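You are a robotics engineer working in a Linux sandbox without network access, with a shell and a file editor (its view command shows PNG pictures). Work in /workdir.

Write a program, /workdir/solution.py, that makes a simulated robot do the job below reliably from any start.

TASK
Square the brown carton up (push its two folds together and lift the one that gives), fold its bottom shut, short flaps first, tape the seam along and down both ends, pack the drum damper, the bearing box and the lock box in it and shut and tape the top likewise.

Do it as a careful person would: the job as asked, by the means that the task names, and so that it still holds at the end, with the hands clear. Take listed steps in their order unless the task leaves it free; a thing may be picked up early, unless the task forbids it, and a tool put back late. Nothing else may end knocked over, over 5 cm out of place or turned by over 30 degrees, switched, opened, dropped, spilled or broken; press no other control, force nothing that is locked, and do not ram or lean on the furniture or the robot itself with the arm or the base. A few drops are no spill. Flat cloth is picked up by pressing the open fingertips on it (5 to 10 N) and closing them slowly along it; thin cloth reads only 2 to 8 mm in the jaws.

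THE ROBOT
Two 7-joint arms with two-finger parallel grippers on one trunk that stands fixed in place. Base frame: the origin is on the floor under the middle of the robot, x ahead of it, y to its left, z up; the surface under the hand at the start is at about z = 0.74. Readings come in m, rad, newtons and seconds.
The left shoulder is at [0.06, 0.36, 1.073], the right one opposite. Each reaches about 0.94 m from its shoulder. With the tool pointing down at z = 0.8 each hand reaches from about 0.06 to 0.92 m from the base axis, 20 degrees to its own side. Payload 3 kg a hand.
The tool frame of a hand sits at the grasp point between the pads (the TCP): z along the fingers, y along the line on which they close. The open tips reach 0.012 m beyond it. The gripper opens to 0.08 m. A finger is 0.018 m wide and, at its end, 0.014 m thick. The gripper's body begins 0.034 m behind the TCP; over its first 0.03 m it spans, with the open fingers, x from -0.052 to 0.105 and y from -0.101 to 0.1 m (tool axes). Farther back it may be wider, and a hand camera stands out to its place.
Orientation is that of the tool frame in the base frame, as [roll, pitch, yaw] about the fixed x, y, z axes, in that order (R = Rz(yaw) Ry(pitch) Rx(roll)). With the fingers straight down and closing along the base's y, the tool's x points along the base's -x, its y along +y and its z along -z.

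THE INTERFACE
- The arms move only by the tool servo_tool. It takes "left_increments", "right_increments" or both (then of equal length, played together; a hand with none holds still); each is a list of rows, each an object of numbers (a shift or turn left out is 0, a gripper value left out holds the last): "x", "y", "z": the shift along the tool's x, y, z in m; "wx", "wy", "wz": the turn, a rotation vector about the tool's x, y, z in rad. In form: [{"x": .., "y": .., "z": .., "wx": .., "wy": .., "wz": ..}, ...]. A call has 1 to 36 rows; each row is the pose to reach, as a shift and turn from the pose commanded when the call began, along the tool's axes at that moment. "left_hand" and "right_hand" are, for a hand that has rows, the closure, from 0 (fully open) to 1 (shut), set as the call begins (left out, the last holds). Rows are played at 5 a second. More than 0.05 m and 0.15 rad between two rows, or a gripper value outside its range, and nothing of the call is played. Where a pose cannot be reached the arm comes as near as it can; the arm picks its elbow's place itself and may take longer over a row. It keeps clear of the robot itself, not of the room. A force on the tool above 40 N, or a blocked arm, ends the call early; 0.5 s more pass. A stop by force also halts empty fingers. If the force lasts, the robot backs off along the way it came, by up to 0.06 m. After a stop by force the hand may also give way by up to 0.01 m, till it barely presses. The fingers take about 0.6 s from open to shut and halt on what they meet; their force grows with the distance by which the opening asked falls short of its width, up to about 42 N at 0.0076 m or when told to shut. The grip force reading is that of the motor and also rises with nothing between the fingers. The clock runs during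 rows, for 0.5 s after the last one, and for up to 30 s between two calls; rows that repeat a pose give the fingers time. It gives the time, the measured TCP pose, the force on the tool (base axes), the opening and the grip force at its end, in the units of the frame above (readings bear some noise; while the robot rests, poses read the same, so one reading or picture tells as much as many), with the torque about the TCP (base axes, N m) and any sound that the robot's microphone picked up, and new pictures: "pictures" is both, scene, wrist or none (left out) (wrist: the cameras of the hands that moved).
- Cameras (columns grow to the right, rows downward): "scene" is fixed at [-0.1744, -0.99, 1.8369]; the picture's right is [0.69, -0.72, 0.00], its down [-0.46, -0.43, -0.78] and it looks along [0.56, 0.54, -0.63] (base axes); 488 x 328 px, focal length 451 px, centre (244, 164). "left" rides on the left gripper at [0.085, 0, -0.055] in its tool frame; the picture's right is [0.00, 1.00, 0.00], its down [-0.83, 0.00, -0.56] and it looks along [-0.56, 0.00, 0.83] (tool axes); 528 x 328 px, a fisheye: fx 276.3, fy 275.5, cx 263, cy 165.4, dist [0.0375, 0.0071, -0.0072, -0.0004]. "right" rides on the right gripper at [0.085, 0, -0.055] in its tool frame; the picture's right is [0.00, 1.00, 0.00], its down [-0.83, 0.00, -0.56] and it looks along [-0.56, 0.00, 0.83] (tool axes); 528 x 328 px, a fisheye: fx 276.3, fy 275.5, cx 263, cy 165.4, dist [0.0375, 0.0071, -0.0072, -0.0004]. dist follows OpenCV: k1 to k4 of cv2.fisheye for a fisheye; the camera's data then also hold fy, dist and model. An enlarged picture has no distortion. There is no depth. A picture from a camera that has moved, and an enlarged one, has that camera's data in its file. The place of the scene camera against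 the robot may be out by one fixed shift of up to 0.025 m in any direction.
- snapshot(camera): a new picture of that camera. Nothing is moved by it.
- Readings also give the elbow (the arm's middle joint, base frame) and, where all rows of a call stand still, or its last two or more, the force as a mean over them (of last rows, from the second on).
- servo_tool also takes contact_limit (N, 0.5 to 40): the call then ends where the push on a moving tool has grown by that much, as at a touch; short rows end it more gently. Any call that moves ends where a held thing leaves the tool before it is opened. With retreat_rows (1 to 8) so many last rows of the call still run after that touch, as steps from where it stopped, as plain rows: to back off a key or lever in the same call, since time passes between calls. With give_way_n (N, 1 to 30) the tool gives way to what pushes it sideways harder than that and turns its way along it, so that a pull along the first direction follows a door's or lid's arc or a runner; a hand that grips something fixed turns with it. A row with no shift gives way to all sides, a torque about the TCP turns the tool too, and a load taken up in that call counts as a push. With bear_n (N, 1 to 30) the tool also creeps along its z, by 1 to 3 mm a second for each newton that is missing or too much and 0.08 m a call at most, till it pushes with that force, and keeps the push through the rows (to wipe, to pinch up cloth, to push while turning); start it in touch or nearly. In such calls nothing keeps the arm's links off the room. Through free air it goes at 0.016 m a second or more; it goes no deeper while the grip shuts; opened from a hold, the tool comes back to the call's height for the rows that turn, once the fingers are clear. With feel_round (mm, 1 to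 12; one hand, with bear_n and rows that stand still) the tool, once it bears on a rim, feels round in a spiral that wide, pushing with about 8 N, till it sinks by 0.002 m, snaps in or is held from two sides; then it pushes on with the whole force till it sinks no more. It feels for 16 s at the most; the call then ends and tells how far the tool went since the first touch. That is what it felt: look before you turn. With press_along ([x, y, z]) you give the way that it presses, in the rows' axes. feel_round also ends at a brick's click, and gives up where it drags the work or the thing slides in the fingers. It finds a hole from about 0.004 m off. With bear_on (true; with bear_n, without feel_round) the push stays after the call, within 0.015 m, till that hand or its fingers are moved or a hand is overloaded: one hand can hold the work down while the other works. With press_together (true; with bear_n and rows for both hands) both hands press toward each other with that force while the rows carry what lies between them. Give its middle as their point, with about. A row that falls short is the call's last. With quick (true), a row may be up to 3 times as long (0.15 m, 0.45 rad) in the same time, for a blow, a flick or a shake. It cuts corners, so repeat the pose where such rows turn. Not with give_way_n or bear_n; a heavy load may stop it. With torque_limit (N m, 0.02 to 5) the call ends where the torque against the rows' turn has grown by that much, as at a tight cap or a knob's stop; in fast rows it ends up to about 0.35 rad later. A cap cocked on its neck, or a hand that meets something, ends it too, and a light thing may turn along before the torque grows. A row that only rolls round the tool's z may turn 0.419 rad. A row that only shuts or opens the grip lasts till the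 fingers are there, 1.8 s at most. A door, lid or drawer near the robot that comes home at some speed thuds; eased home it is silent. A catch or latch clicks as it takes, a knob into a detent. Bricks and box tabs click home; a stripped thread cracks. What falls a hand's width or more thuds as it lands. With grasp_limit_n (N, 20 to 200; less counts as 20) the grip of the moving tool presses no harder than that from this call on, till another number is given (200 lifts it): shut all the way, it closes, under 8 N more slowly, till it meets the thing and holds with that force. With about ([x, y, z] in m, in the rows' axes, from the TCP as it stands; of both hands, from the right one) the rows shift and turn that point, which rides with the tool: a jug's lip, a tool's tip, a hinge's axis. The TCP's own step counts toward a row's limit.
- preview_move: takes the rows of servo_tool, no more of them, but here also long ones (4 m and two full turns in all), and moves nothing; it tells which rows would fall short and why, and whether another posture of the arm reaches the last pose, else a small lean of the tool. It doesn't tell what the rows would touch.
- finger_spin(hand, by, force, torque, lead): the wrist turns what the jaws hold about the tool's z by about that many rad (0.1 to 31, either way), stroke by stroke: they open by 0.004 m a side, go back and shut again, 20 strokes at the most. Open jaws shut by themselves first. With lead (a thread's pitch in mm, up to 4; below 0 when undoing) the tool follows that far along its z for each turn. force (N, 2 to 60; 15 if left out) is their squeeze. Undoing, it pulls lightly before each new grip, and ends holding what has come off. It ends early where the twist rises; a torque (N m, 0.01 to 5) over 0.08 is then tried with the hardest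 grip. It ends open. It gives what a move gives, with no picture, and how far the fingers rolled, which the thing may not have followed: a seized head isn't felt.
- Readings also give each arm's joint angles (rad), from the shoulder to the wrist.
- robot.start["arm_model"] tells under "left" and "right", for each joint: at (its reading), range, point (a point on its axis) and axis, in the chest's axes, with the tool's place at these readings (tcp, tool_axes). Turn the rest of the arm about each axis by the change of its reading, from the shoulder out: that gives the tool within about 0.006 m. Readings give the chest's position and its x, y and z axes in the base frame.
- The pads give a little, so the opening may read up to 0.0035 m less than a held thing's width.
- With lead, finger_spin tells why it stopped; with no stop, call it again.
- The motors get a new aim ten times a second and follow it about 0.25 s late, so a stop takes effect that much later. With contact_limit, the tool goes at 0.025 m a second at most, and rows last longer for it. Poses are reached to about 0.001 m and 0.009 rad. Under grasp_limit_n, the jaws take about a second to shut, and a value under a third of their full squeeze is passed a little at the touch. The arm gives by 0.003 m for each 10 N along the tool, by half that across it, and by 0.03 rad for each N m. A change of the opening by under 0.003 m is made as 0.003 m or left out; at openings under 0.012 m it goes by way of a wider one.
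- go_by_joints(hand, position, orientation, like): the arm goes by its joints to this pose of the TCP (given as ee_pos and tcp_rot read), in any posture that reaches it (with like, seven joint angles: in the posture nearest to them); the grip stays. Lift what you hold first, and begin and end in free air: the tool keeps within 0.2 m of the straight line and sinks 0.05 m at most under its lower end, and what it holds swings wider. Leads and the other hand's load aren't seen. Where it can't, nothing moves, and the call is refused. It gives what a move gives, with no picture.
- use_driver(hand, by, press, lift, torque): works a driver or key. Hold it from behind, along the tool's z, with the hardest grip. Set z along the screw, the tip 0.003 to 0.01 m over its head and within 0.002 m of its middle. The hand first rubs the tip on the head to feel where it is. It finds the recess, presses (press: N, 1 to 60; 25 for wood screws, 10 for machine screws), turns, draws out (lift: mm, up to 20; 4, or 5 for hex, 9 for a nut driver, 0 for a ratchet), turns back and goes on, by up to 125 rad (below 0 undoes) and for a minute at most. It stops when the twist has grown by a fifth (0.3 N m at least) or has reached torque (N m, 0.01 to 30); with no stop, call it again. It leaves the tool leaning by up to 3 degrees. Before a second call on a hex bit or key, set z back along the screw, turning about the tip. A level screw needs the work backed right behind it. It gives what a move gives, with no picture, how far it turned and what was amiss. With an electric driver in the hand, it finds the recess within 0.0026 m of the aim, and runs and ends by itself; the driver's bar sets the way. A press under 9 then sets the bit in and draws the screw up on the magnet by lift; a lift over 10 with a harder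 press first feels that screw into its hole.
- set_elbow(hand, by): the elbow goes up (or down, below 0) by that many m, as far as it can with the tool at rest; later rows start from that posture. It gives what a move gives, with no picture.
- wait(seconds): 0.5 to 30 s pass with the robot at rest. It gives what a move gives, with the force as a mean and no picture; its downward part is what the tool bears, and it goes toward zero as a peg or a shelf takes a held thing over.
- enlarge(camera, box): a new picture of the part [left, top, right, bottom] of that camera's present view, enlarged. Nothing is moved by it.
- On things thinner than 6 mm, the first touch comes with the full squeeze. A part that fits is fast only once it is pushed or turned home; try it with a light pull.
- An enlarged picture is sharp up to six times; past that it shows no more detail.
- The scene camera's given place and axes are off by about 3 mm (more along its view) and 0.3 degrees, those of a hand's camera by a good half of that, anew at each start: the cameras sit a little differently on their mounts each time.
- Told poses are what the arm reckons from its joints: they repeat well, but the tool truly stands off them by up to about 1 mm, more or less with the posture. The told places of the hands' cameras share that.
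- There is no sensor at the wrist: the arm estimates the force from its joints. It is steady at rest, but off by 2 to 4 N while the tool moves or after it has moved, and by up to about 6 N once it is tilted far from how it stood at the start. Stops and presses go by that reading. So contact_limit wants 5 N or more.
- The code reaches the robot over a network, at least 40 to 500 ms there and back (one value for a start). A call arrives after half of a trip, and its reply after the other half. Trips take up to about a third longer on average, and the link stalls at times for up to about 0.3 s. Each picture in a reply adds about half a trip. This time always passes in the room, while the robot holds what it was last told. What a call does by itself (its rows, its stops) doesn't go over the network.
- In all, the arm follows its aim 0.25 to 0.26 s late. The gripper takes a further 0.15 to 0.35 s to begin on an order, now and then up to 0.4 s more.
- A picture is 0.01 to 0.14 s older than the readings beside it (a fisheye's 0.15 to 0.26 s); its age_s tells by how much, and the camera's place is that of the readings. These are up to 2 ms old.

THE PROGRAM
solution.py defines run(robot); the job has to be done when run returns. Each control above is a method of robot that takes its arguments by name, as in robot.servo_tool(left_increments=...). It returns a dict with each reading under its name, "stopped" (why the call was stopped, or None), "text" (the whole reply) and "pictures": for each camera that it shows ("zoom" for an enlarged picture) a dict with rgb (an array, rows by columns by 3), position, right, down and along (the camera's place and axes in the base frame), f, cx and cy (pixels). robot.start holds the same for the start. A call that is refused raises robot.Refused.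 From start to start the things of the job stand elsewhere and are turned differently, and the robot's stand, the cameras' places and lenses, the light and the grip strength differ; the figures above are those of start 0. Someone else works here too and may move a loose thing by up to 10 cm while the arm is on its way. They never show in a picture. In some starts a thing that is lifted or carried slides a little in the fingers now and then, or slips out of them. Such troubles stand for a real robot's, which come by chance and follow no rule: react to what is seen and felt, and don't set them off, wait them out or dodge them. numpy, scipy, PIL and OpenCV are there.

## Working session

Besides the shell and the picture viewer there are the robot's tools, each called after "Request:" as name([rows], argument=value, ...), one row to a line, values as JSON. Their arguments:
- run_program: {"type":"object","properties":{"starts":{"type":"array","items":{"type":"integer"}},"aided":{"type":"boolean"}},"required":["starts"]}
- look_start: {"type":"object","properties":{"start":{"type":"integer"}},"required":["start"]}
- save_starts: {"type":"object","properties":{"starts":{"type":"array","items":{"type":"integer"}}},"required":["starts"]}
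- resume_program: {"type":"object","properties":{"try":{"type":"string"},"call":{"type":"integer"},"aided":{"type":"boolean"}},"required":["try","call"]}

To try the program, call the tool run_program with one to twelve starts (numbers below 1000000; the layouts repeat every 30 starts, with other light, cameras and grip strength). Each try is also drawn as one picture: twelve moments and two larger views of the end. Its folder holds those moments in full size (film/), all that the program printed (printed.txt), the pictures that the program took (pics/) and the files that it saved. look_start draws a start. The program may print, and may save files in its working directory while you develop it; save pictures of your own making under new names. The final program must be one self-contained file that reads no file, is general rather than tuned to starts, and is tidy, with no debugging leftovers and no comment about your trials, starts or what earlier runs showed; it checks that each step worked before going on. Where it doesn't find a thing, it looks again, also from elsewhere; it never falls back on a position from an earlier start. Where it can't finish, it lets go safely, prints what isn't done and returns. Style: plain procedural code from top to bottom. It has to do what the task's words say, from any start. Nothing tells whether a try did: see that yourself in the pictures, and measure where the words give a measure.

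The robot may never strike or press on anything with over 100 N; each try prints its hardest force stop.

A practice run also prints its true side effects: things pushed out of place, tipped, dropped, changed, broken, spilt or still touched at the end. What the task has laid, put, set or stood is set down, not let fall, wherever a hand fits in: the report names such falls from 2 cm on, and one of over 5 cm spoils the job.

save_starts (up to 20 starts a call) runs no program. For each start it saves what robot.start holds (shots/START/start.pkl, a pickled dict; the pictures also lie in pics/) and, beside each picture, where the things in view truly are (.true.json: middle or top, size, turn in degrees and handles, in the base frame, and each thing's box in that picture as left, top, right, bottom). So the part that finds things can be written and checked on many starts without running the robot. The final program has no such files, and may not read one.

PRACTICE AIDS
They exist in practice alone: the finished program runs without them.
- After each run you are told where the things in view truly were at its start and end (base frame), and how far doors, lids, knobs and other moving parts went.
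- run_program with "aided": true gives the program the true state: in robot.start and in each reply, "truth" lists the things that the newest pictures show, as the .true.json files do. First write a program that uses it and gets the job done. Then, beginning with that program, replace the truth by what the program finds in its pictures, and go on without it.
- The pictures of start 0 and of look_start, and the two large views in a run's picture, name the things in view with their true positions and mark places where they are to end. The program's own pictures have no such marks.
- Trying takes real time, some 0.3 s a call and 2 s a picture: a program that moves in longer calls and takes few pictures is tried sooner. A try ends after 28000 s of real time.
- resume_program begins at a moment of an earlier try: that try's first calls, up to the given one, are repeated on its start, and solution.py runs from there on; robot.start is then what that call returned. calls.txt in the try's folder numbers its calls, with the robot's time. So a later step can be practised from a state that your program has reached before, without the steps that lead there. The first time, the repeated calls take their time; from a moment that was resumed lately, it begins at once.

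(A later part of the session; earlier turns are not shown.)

```bash
cd /workdir && sed -n 480,983p p3_job.py
```

```text
    travel(right=raised(hold, 0.1), opening={"right": 0.08})
    go(right=raised(hold, 0.045))
    go(right=hold, step=0.008, rest=2)


def fold_short_flaps():
    """Fold both short flaps in at once; the right hand is left holding them down.

    It straddles the far flap and pulls it down, while the left hand pushes the near one
    a little ahead, so that the right hand's free finger lands on it.
    """
    def holder(angle, out=0.0):
        place = on_flap(X, LENGTH / 2, angle, 0.06)[0] - BOARD * Z
        return rim() @ pose(place + [out - 0.04, -0.045, 0], downward(-90, -6)) @ pose([0, 0, -0.012])

    def pusher(angle, out=0.0):
        place = on_flap(-X, LENGTH / 2, angle, 0.056)[0] - BOARD * Z
        lean, behind = rot(Y, -15), np.interp(angle, (75, 90), (0.054, 0.04))
        return rim() @ pose(place + [-out, 0.045, 0] - lean @ X * behind, lean @ downward(90, -5)) @ pose([0, 0, -0.012])

    travel(raised(pusher(0, 0.018), 0.06), raised(holder(0, 0.018), 0.06), opening={hand: 0.08 for hand in HANDS})
    go(pusher(0, 0.018), holder(0, 0.018), step=0.02)
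    S.carton.short = 45
    go([pusher(a) for a in (0, 15, 35, 55, 72, 85, 90, 90)], [holder(a) for a in (0, 15, 30, 40, 50, 62, 75, 90)], step=0.006, rest=2)
    go([shifted(S.aim["left"], [-0.012, 0.005, 0.025]), shifted(S.aim["left"], [-0.04, 0.07, 0.1])], step=0.025)


def at_long_flap(hand, angle):
    """The pose in which the hand's fingertips bear on the long flap of its side."""
    place, normal = on_flap(SIDE[hand] * Y, WIDTH / 2, angle, np.interp(angle, (-78, 0, 45), (0.055, 0.064, 0.048)))
    axes = downward(90 * SIDE[hand], np.interp(angle, (-78, 0, 45, 90), (-75, -60, -60, -47)))
    return rim() @ pose(place + normal * 0.008 * abs(normal @ axes[:, 0]), axes) @ pose([0, 0, -0.012])


def at_flap_edge(hand, angle):
    """The pose in which the fingers' ends bear on the long flap's edge, so that they also press the carton down."""
    corner = on_flap(SIDE[hand] * Y, WIDTH / 2, angle, FLAP - 0.003)[0]
    return rim() @ pose(corner, downward(90 * SIDE[hand], np.interp(angle, (15, 45), (-35, -47)))) @ pose([0.001, 0, -0.012])


def fold_long_flap(hand, along):
    """Fold the long flap on the hand's side shut from where it rests, that far along it, and keep it down."""
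    rest, S.carton.long[HANDS.index(hand)] = S.carton.long[HANDS.index(hand)], 45
    if -20 < rest < 40:
        path = [at_flap_edge(hand, a) for a in np.linspace(rest - 5, 45, 8)] + [at_long_flap(hand, a) for a in (65, 78, 90)]
        before = path[0] @ pose([0, 0, -0.015])
    else:
        path = [at_long_flap(hand, a) for a in np.linspace(max(rest - 15, -80), 90, 12)]
        before = shifted(path[0], [0, 0.04 * SIDE[hand], 0.015])
    before, *path = (shifted(T, rim()[:3, 0] * along) for T in [before] + path)
    travel(**{hand: shifted(before, [0, 0.02 * SIDE[hand], rim()[2, 3] + 0.14 - before[2, 3]])}, opening={hand: 0.064})
    go(**{hand: before}, step=0.025)
    go(**{hand: path}, step=0.006, rest=2)


def bear_down(at_height):
    """Lower the left hand from just over the shut flaps till it presses on them, and return that push."""
    free = reading("left", "contact_force")[2]
    for z in np.arange(-0.002, -0.0105, -0.001):
        go(at_height(z), step=0.008, rest=2)
        push = reading("left", "contact_force")[2] - free
        if push > 8.5:
            break
    return push


def fold_long_flaps():
    """Fold the long flaps over the short ones; the left hand is left holding both, a finger on either side of the seam."""
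    def across_seam(z, y=0.0):
        return rim() @ fingertip([-0.07, y, z], downward(180, -40), 1)

    fold_long_flap("left", 0)
    lift_to(rim()[2, 3] + 0.13, ["right"])
    fold_long_flap("right", 0.05)
    go([at_long_flap("left", a) for a in (75, 60, 45, 30, 15)], step=0.02)
    go(shifted(S.aim["left"], [-0.04, 0.04, 0.05]))
    travel(across_seam(0.1, 0.03), opening={"left": 0.08})
    go([across_seam(0.058, 0.024), across_seam(0.032)], step=0.012, contact_limit=20)
    go(across_seam(0.022), rest=3, opening={"left": 0.052})
    must(bear_down(across_seam) < 25, "the long flaps do not lie shut under the hand")
    go(right=[shifted(S.aim["right"], [0, -0.01, 0.03]), shifted(S.aim["right"], [0, -0.14, 0.14])])
    S.carton.short, S.carton.long = 90, [90, 90]


def fold_shut(hold_short_flaps):
    """Have the right hand hold the short flaps down, unless a long flap lies over them already, and fold the long ones."""
    for _ in range(3):
        try:
            if max(S.carton.long) < 25:
                hold_short_flaps()
            fold_long_flaps()
            return
        except NotDone as trouble:
            print(f"Folding the flaps anew: {trouble}.")
            back_off()
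            check_carton("the carton was upset while its flaps were folded")
    raise NotDone("the flaps could not be folded shut")


def shut_bottom():
    crease_short_flaps()
    must(check_carton("the carton was upset while its bottom was folded").short > 50, "the short bottom flaps did not fold")
    bring_to_spot("the carton could not be turned round")
    fold_shut(press_short_flaps)


def spread_long_flaps():
    """Bend both long top flaps outward, so that the hand gets down to the rim."""
    def inside(angles, up=0.0):
        ways = []
        for hand in HANDS:
            out, axes = SIDE[hand] * Y, downward(90 * SIDE[hand], -12)
            places = [on_flap(out, WIDTH / 2, -angle, 0.052) for angle in angles]
            ways.append([rim() @ pose(place - normal * (BOARD + 0.008 * abs(normal @ axes[:, 0])) + up * Z, axes) @ pose([0, 0, -0.012])
                         for place, normal in places])
        return ways

    travel(*(way[0] for way in inside([-14], 0.05)), opening={hand: 0.064 for hand in HANDS})
    go(*inside([-14]), step=0.02)
    go(*inside([0, 15, 30, 45, 60, 75, 90, 105, 120, 130]), step=0.008, rest=6)
    go(*inside([110, 90, 70, 55]), step=0.012)
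    go(*(raised(S.aim[hand], 0.07) for hand in HANDS))
    S.carton.long = [-70, -70]
    must(max(check_carton("the top flaps did not spread").long) < -45, "the top flaps did not spread")


# ---------------------------------------------------------------- packing

# Where the hand lets each part go, in the rim's frame: x, y and its camera's heading.
BERTHS = {DAMPER: (-0.04, -0.027, -9), BEARING: (0.055, 0.012, 180), LOCK: (-0.056, 0.016, 0)}


def lower_into_carton(part):
    """Carry the held part over the carton and down till the hand meets the rim. Returns whether it got that low."""
    x, y, heading = BERTHS[part.name]
    for side, height in ((1, 0.17), (-1, 0.06)):
        T = rim() @ pose([x, y * side, -0.03], downward(heading * side, -PACKING_LEAN))
        start = raised(S.aim["left"], T[2, 3] + height - S.aim["left"][2, 3])
        if not move([start] + way_to("left", raised(T, height), start) + [raised(T, 0.06)], step=0.03, rest=1):
            return False
        move(T, step=0.006, rest=1, contact_limit=15)
        middle = at(measured("left") @ inv(S.held.grip), Z * part.size[2] / 2)
        if middle[2] - part.size[2] / 2 < TABLE + 2 * BOARD + 0.043:
            return True
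    return False


def pack(name):
    for _ in range(8):
        make_ready(name)
        if not on_spot(0.03, 8):
            slide_open_carton(0)
        if not pick_up("left", name, True):
            continue
        part = S.held.part
        if lower_into_carton(part) and still_held():
            set_jaws("left", part.size[1] + 0.008)
            S.held = None
        lift_to(rim()[2, 3] + 0.14, ["left"])
        if still_held():
            set_down(part.pose, 0.24)
        check_carton("the carton was upset while it was packed")
        if see_inside(look(), name):
            del S.parts[name]
            return
        search_part(name)
    raise NotDone(f"the {name} could not be packed")


# ---------------------------------------------------------------- taping

# The tool pose in the gun's frame. The hand leans over the handle, so that the heavy nose has no room to sink.
GUN_HOLD = pose(GUN_GRIP, downward(180, -20))


def find_gun():
    """Look for the tape gun until it is seen twice in one place: from close by, else from other places higher up."""
    for attempt in range(6):
        close = viewing("right", S.gun[:3, 3], 180 + np.clip(bearing_of(S.gun[:3, 0]), -30, 30), 0, 0.34)
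        for view in (close, pose([0.52 + 0.06 * (attempt % 2), -0.33 - 0.05 * attempt, 1.12], downward(180))):
            travel(right=view, opening={"right": 0.08})
            straighten(["right"])
            seen = see_gun(look(["right"]))
            if seen is not None:
                (distance, angle), S.gun = apart(seen, S.gun), seen
                if distance < 0.02 and angle < 10:
                    return
                break
    raise NotDone("the tape gun is not to be seen lying on its side")


def grip_gun(grip):
    T = S.gun @ grip
    down = (move(right=way_to("right", raised(T, 0.1)) + [raised(T, 0.04)], opening={"right": 0.048})
            and move(right=T, step=0.01, rest=1, contact_limit=12))
    S.gun_in_hand = down and abs(set_jaws("right", 0) - GUN_HANDLE) < 0.004
    if not S.gun_in_hand:
        release_gun()
    return S.gun_in_hand


def release_gun():
    set_jaws("right", 0.048)
    S.gun_in_hand = False
    lift_to(max(S.aim["right"][2, 3] + 0.05, TABLE + 0.2), ["right"])


def gun_held():
    S.gun_in_hand = S.gun_in_hand and jaws("right") > GUN_HANDLE - 0.008 and reading("right", "gripper_force") > 5
    return S.gun_in_hand


def drag_gun():
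    """Press the fingertips on the hub of a gun that lies too near the carton to be gripped, and drag it away."""
    there = pose([S.gun_home[0, 3], S.spot[1] - 0.36, TABLE], S.gun[:3, :3])
    start, end = pressing("right", [at(S.gun, GUN_HUB), at(there, GUN_HUB)], 15)
    travel(right=raised(start, 0.17), opening={"right": 0})
    if move(right=raised(start, 0.01), step=0.02, rest=1, contact_limit=12) and move(right=raised(start, -0.004), step=0.004, rest=2):
        move(right=raised(end, -0.004), step=0.012, rest=1)
        S.gun = there
    lift_to(TABLE + 0.2, ["right"])


def slide_gun_home():
    """Slide a gun that has fallen toward its place, as far as the wrist can turn it."""
    if S.gun[1, 3] > S.spot[1] - 0.28:
        drag_gun()
        return
    for share in (1, 0.75, 0.5, 0.25):
        there = blend(S.gun, S.gun_home, share)
        for grip in (GUN_HOLD, pose(GUN_GRIP, downward(180, 5)), pose(GUN_GRIP, downward(0, 15)), pose(GUN_GRIP, downward(0, -5))):
            turn = heading_of("right", there @ grip) - heading_of("right", S.gun @ grip)
            if in_reach("right", S.gun @ grip) and in_reach("right", there @ grip) and abs(turn) < 181:
                if grip_gun(grip):
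                    move(right=[raised(blend(S.gun, there, s), 0.003) @ grip for s in np.linspace(0, 1, 9)] + [there @ grip], step=0.02, rest=1)
                    release_gun()
                    S.gun = there
                return
    raise NotDone("the tape gun lies out of reach")


def take_gun():
    for _ in range(7):
        find_gun()
        S.gun_home = S.gun if S.gun_home is None else S.gun_home
        distance, angle = apart(S.gun, S.gun_home)
        if distance > 0.12 or angle > 45:
            slide_gun_home()
        elif grip_gun(GUN_HOLD):
            return
    raise NotDone("the tape gun could not be taken")


def put_gun_back():
    """Lay the gun, held flat, where it lay at first, and see to it if it has left the fingers on the way."""
    T = S.gun_home @ pose(GUN_ROLLER) @ S.roller
    there = gun_held() and move(right=[raised(T, 0.035), raised(T, 0.015)], step=0.03, rest=1)
    if gun_held():
        must(there or apart(S.aim["right"], T)[0] < 0.02, "the tape gun could not be carried back")
        move(right=raised(T, -0.001), step=0.002, rest=1, contact_limit=9)
    release_gun()
    for _ in range(5):
        find_gun()
        distance, angle = apart(S.gun, S.gun_home)
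        if distance < 0.02 and angle < 12:
            return
        slide_gun_home()
    raise NotDone("the tape gun could not be put back")


def hanging(lean):
    """The gun's axes with its roller down and its handle leaning toward the robot."""
    return rot(Y, -lean) @ np.column_stack([-Z, X, -Y])


def gun_at(x, z, lean, y=0.0):
    """The tool pose with the roller's axle at x, y, z from the middle of the seam."""
    return S.seam @ pose([x, y, z], hanging(lean)) @ S.roller


def roller_place(T):
    return at(inv(S.seam) @ T @ inv(S.roller), [0, 0, 0])


def by_roller(path):
    """The path with poses put in, so that the gun turns about its roller."""
    frames = [T @ inv(S.roller) for T in [S.aim["right"], *path]]
    return [blend(A, B, s) @ S.roller for A, B in zip(frames, frames[1:]) for s in np.linspace(0, 1, 2 + int(apart(A, B)[1] / 8.5))[1:]]


def beside_carton():
    """Tool poses low over the table, from the gun held flat to its hanging with the roller down."""
    middle, flat, upright = on_table(*rim()[:2, 3]), pose([0.16, -0.33, 0.065]), pose([0.14, -0.23, 0.055], hanging(6))
    return [middle @ raised(blend(flat, upright, s), 0.015 * sin(180 * s)) @ S.roller for s in np.linspace(0, 1, 7)]


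def bring_gun():
    """Carry the gun behind the carton's far end. Returns whether it still sits in the hand as it was taken."""
    S.seam, S.roller = rim() @ pose([0, 0, BOARD / 2]), pose(-GUN_ROLLER) @ GUN_HOLD
    lane = beside_carton()
    for path in ([raised(S.aim["right"], 0.035)] + lane + [shifted(lane[-1], Y * 0.23)], [gun_at(0.132, -WALL / 2, 7)]):
        there = move(right=path, step=0.03, turn=7, rest=2)
        if not gun_held():
            return False
        slid = see_slide(look(["right"])[0])
        S.roller = pose([-slid, 0, 0]) @ S.roller
        if slid or not there:
            return False
    return True


def withdraw_gun():
    """Take the gun off the carton, from wherever the roller is, and hold it flat beside it."""
    x, y, z = roller_place(S.aim["right"])
    if abs(y) < 0.1:
        clear = x + np.clip(x, -0.02, 0.01), z + (0.04 if z > -0.02 else 0.008), np.interp(x, (-0.1, 0.02), (38, 3))
        move(right=by_roller([gun_at(*clear, y)]), step=0.01, turn=5)
        move(right=gun_at(*clear, -0.16), step=0.02)
    if gun_held() and S.aim["right"][2, 2] > -0.6:
        move(right=beside_carton()[::-1], step=0.03, turn=7)


def lay_tape():
    """Roll a strip up the far end, along the seam and down the near end, while the left hand holds the flaps shut.

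    On the ends the roller's pressure is told by its lag behind the aim and by the handle prying the jaws open,
    on the seam by the force reading.
    The tape is heard to rip off the roll as it is laid, and to snap where it is cut.
    """
    def lag():
        return roller_place(measured("right"))[0] - roller_place(S.aim["right"])[0]

    def push():
        return free - reading("right", "contact_force")[0]

    def from_side(z):
        return S.seam @ fingertip([0.02, 0.055, z], downward(90, -45), 1)

    def roll(path, step=0.004):
        go(right=by_roller(path if isinstance(path, list) else [path]), step=step, turn=3.5, rest=2)
        must(gun_held() and jaws("right") < handle + 0.0027, "the roller is caught")
        return S.sounds

    def allow_for_twist(x):
        """Reckon with the gun's nose having sunk in the jaws, and with the roller's aim being at x."""
        S.roller = pose(S.roller[:3, 3], rot(Z, 2800 * (jaws("right") - handle)) @ GUN_HOLD[:3, :3])
        S.seam = S.seam @ pose([roller_place(S.aim["right"])[0] - x, 0, 0])

    leg, handle, slack, weight, start, strip = -WALL / 2, jaws("right"), lag(), reading("right", "contact_force")[2], [], []
    for x in (0.116, 0.113, 0.113, 0.113):
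        start += roll(gun_at(x, leg, 7))
        lack = 0.1187 - x - (lag() - slack) - 6 * (jaws("right") - handle)
        S.seam = S.seam @ pose([-np.clip(lack, -0.005, 0.005), 0, 0])
        if x < 0.115 and abs(lack) < 0.0015:
            break
    for x in (0.11, 0.106, 0.102, 0.098, 0.094):
        start += roll([gun_at(x + 0.002, leg + 0.002, 7), gun_at(x, leg + 0.01, 7)], 0.005)
        if start[-1:] == ["rip"]:
            break
    must(start[-1:] == ["rip"], "the tape does not stick")
    strip += roll(gun_at(x - 0.003, -0.01, 17))
    for z in np.arange(0.008, 0.04, 0.003):
        strip += roll(gun_at(0.112, z, 10))
        if lag() - slack < 0.0025:
            break
    S.roller = pose([0.008 - z, 0, 0]) @ S.roller
    strip += roll([gun_at(0.111, 0.019, 3), gun_at(0.099, 0.019, 3)])
    for x, tries in ((0.099, 6), (0.08, 2), (0.055, 2), (0.02, 1)):
        for _ in range(tries):
            strip += roll(gun_at(x, 0.0115, 3), 0.005)
            lack = 10 - (reading("right", "contact_force")[2] - weight)
            if abs(lack) < 3:
                break
            S.roller = pose([np.clip(lack * 0.00018, -0.002, 0.002), 0, 0]) @ S.roller
    go([shifted(S.aim["left"], [-0.01, 0, 0.025]), shifted(S.aim["left"], [-0.02, 0.08, 0.05])], step=0.02)
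    go([S.seam @ pose([-0.07, 0.14, 0.08], downward(150)), S.seam @ pose([-0.02, 0.13, 0.07], downward(95, -10)), from_side(0.02)], opening={"left": 0.064})
    bear_down(from_side)
    for part in np.split(np.linspace(0, 1, 12), 2):
        strip += roll([gun_at(0.02 - 0.12 * s, 0.0115 - 0.0015 * s, 3 + 32 * s) for s in part], 0.006)
    strip += roll([gun_at(-0.112, 0.011, 40), gun_at(-0.124, 0.007, 48), gun_at(-0.128, -0.003, 54), gun_at(-0.128, -0.012, 60)])
    slack, free = lag(), reading("right", "contact_force")[0]
    for x in (-0.127, *np.arange(-0.124, -0.097, 0.002)):
        strip += roll(gun_at(x, -0.012, 84))
        if "rip" in S.sounds or slack - lag() > 0.0035 or jaws("right") > handle + 0.0007 or push() > 8.5:
            break
    allow_for_twist(-0.12)
    strip += roll(gun_at(-0.1175, leg + 0.016, 84))
    must("snap" not in strip and strip.count("rip") > 7, "the strip broke on the way")
    allow_for_twist(-0.118)
    end = roll(gun_at(-0.1165, leg, 84))
    allow_for_twist(-0.117)
    x, z = -0.121, leg
    end += roll(gun_at(x, z, 84))
    for _ in range(14):
        end += roll(gun_at(x, z, 36), 0.005)
        if end[-1:] == ["snap"]:
            return
        allow_for_twist(x)
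        x, z = (x - 0.004, z + 0.006) if push() > 7 else (x + 0.002, z)
    raise NotDone("the blade did not cut the tape")


def check_tape():
    """Look at the seam from both sides and at both ends of the carton. Returns whether the tape lies all along."""
    pictures = look()
    for hand, end in zip(HANDS, (-1, 1)):
        view = pose(at(rim(), [0.145 * end, 0, 0.07]), downward(90 - 90 * end, 11 * end + 3))
        travel(**{hand: raised(view, 0.05)})
        go(**{hand: view})
        pictures += look([hand])
        stand_by([hand])
    return see_tape(pictures)


def fetch_gun():
    for _ in range(5):
        take_gun()
        if bring_gun():
            return
        withdraw_gun()
        put_gun_back()
    raise NotDone("the tape gun could not be brought to the carton")


def leave_flaps():
    go([raised(S.aim["left"], 0.08), shifted(S.aim["left"], [-0.02, 0.1, 0.15])], step=0.03)


def tape_seam(which):
    """Tape the flaps that the left hand holds shut. A carton that has been pushed off the work spot is first set back on it."""
    S.gun_home, upset = None, f"the carton was upset while its {which} was taped"
    for _ in range(5):
        if not on_spot(0.02, 6):
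            leave_flaps()
            check_carton(upset)
            carry_carton([0, 0, 0.01], 0, upset)
            fold_shut(press_short_flaps)
        holding = S.aim["left"]
        fetch_gun()
        try:
            go(holding, step=0.003, rest=1)
            lay_tape()
            whole = True
        except NotDone as trouble:
            print(f"Taping the {which} anew: {trouble}.")
            whole = False
        withdraw_gun()
        leave_flaps()
        put_gun_back()
        if min(check_carton(upset).long) > 65 and whole and check_tape():
            S.carton.short, S.carton.long = 90, [90, 90]
            return
        fold_shut(press_short_flaps)
    raise NotDone(f"the tape does not hold the {which} shut")


# ---------------------------------------------------------------- the job

def let_go():
    """Put down what is held and take the hands away."""
    back_off()
    try:
        if gun_held():
            withdraw_gun()
            put_gun_back()
        if still_held():
            set_down(S.held.part.pose, 0.24)
    except NotDone as trouble:
        print(f"While letting go: {trouble}.")
    if gun_held() or still_held():
        hand = "right" if gun_held() else S.held.hand
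        move(**{hand: raised(S.aim[hand], TABLE - S.aim[hand][2, 3])}, step=0.005, contact_limit=8)
    move(opening={hand: 0.08 for hand in HANDS}, rest=4)
    lift_to(1.05)


STEPS = (
    ("finding the things", survey),
    ("clearing a place to work on", clear_work_spot),
    ("squaring the carton up", square_up),
    ("standing it bottom up", lambda: carry_carton([0, -0.01, 0], 90, "the carton did not come to stand bottom up")),
    ("folding the bottom shut", shut_bottom),
    ("taping the bottom", lambda: tape_seam("bottom")),
    ("turning the carton upright", turn_upright),
    ("spreading the top flaps", spread_long_flaps),
    ("packing the drum damper", lambda: pack(DAMPER)),
    ("packing the bearing box", lambda: pack(BEARING)),
    ("packing the lock box", lambda: pack(LOCK)),
    ("folding the top shut", lambda: fold_shut(fold_short_flaps)),
    ("taping the top", lambda: tape_seam("top")),
)


def run(robot):
    S.robot, S.reply, S.sounds, S.carton, S.held, S.gun_in_hand = robot, robot.start, [], None, None, False
    S.aim = {hand: measured(hand) for hand in HANDS}
    for number, (_, step) in enumerate(STEPS):
        try:
            step()
        except (NotDone, robot.Refused) as trouble:
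            print(f"Stopped: {trouble}. Not done: " + "; ".join(name for name, _ in STEPS[number:]) + ".")
            let_go()
            return
    print("The carton is packed and taped at the bottom and the top.")
```

```bash
cd /workdir && cat p1_base.py p2_see.py p3_job.py > solution.py && python3 -m py_compile solution.py && cp solution.py final_v2.py && grep -n "truth\|open(\|imwrite\|pickle\|np.load\|np.save" solution.py; python3 -m pyflakes solution.py 2>&1 | head; wc -l solution.py
```

```text
python3.13: No module named pyflakes
1529 solution.py
```

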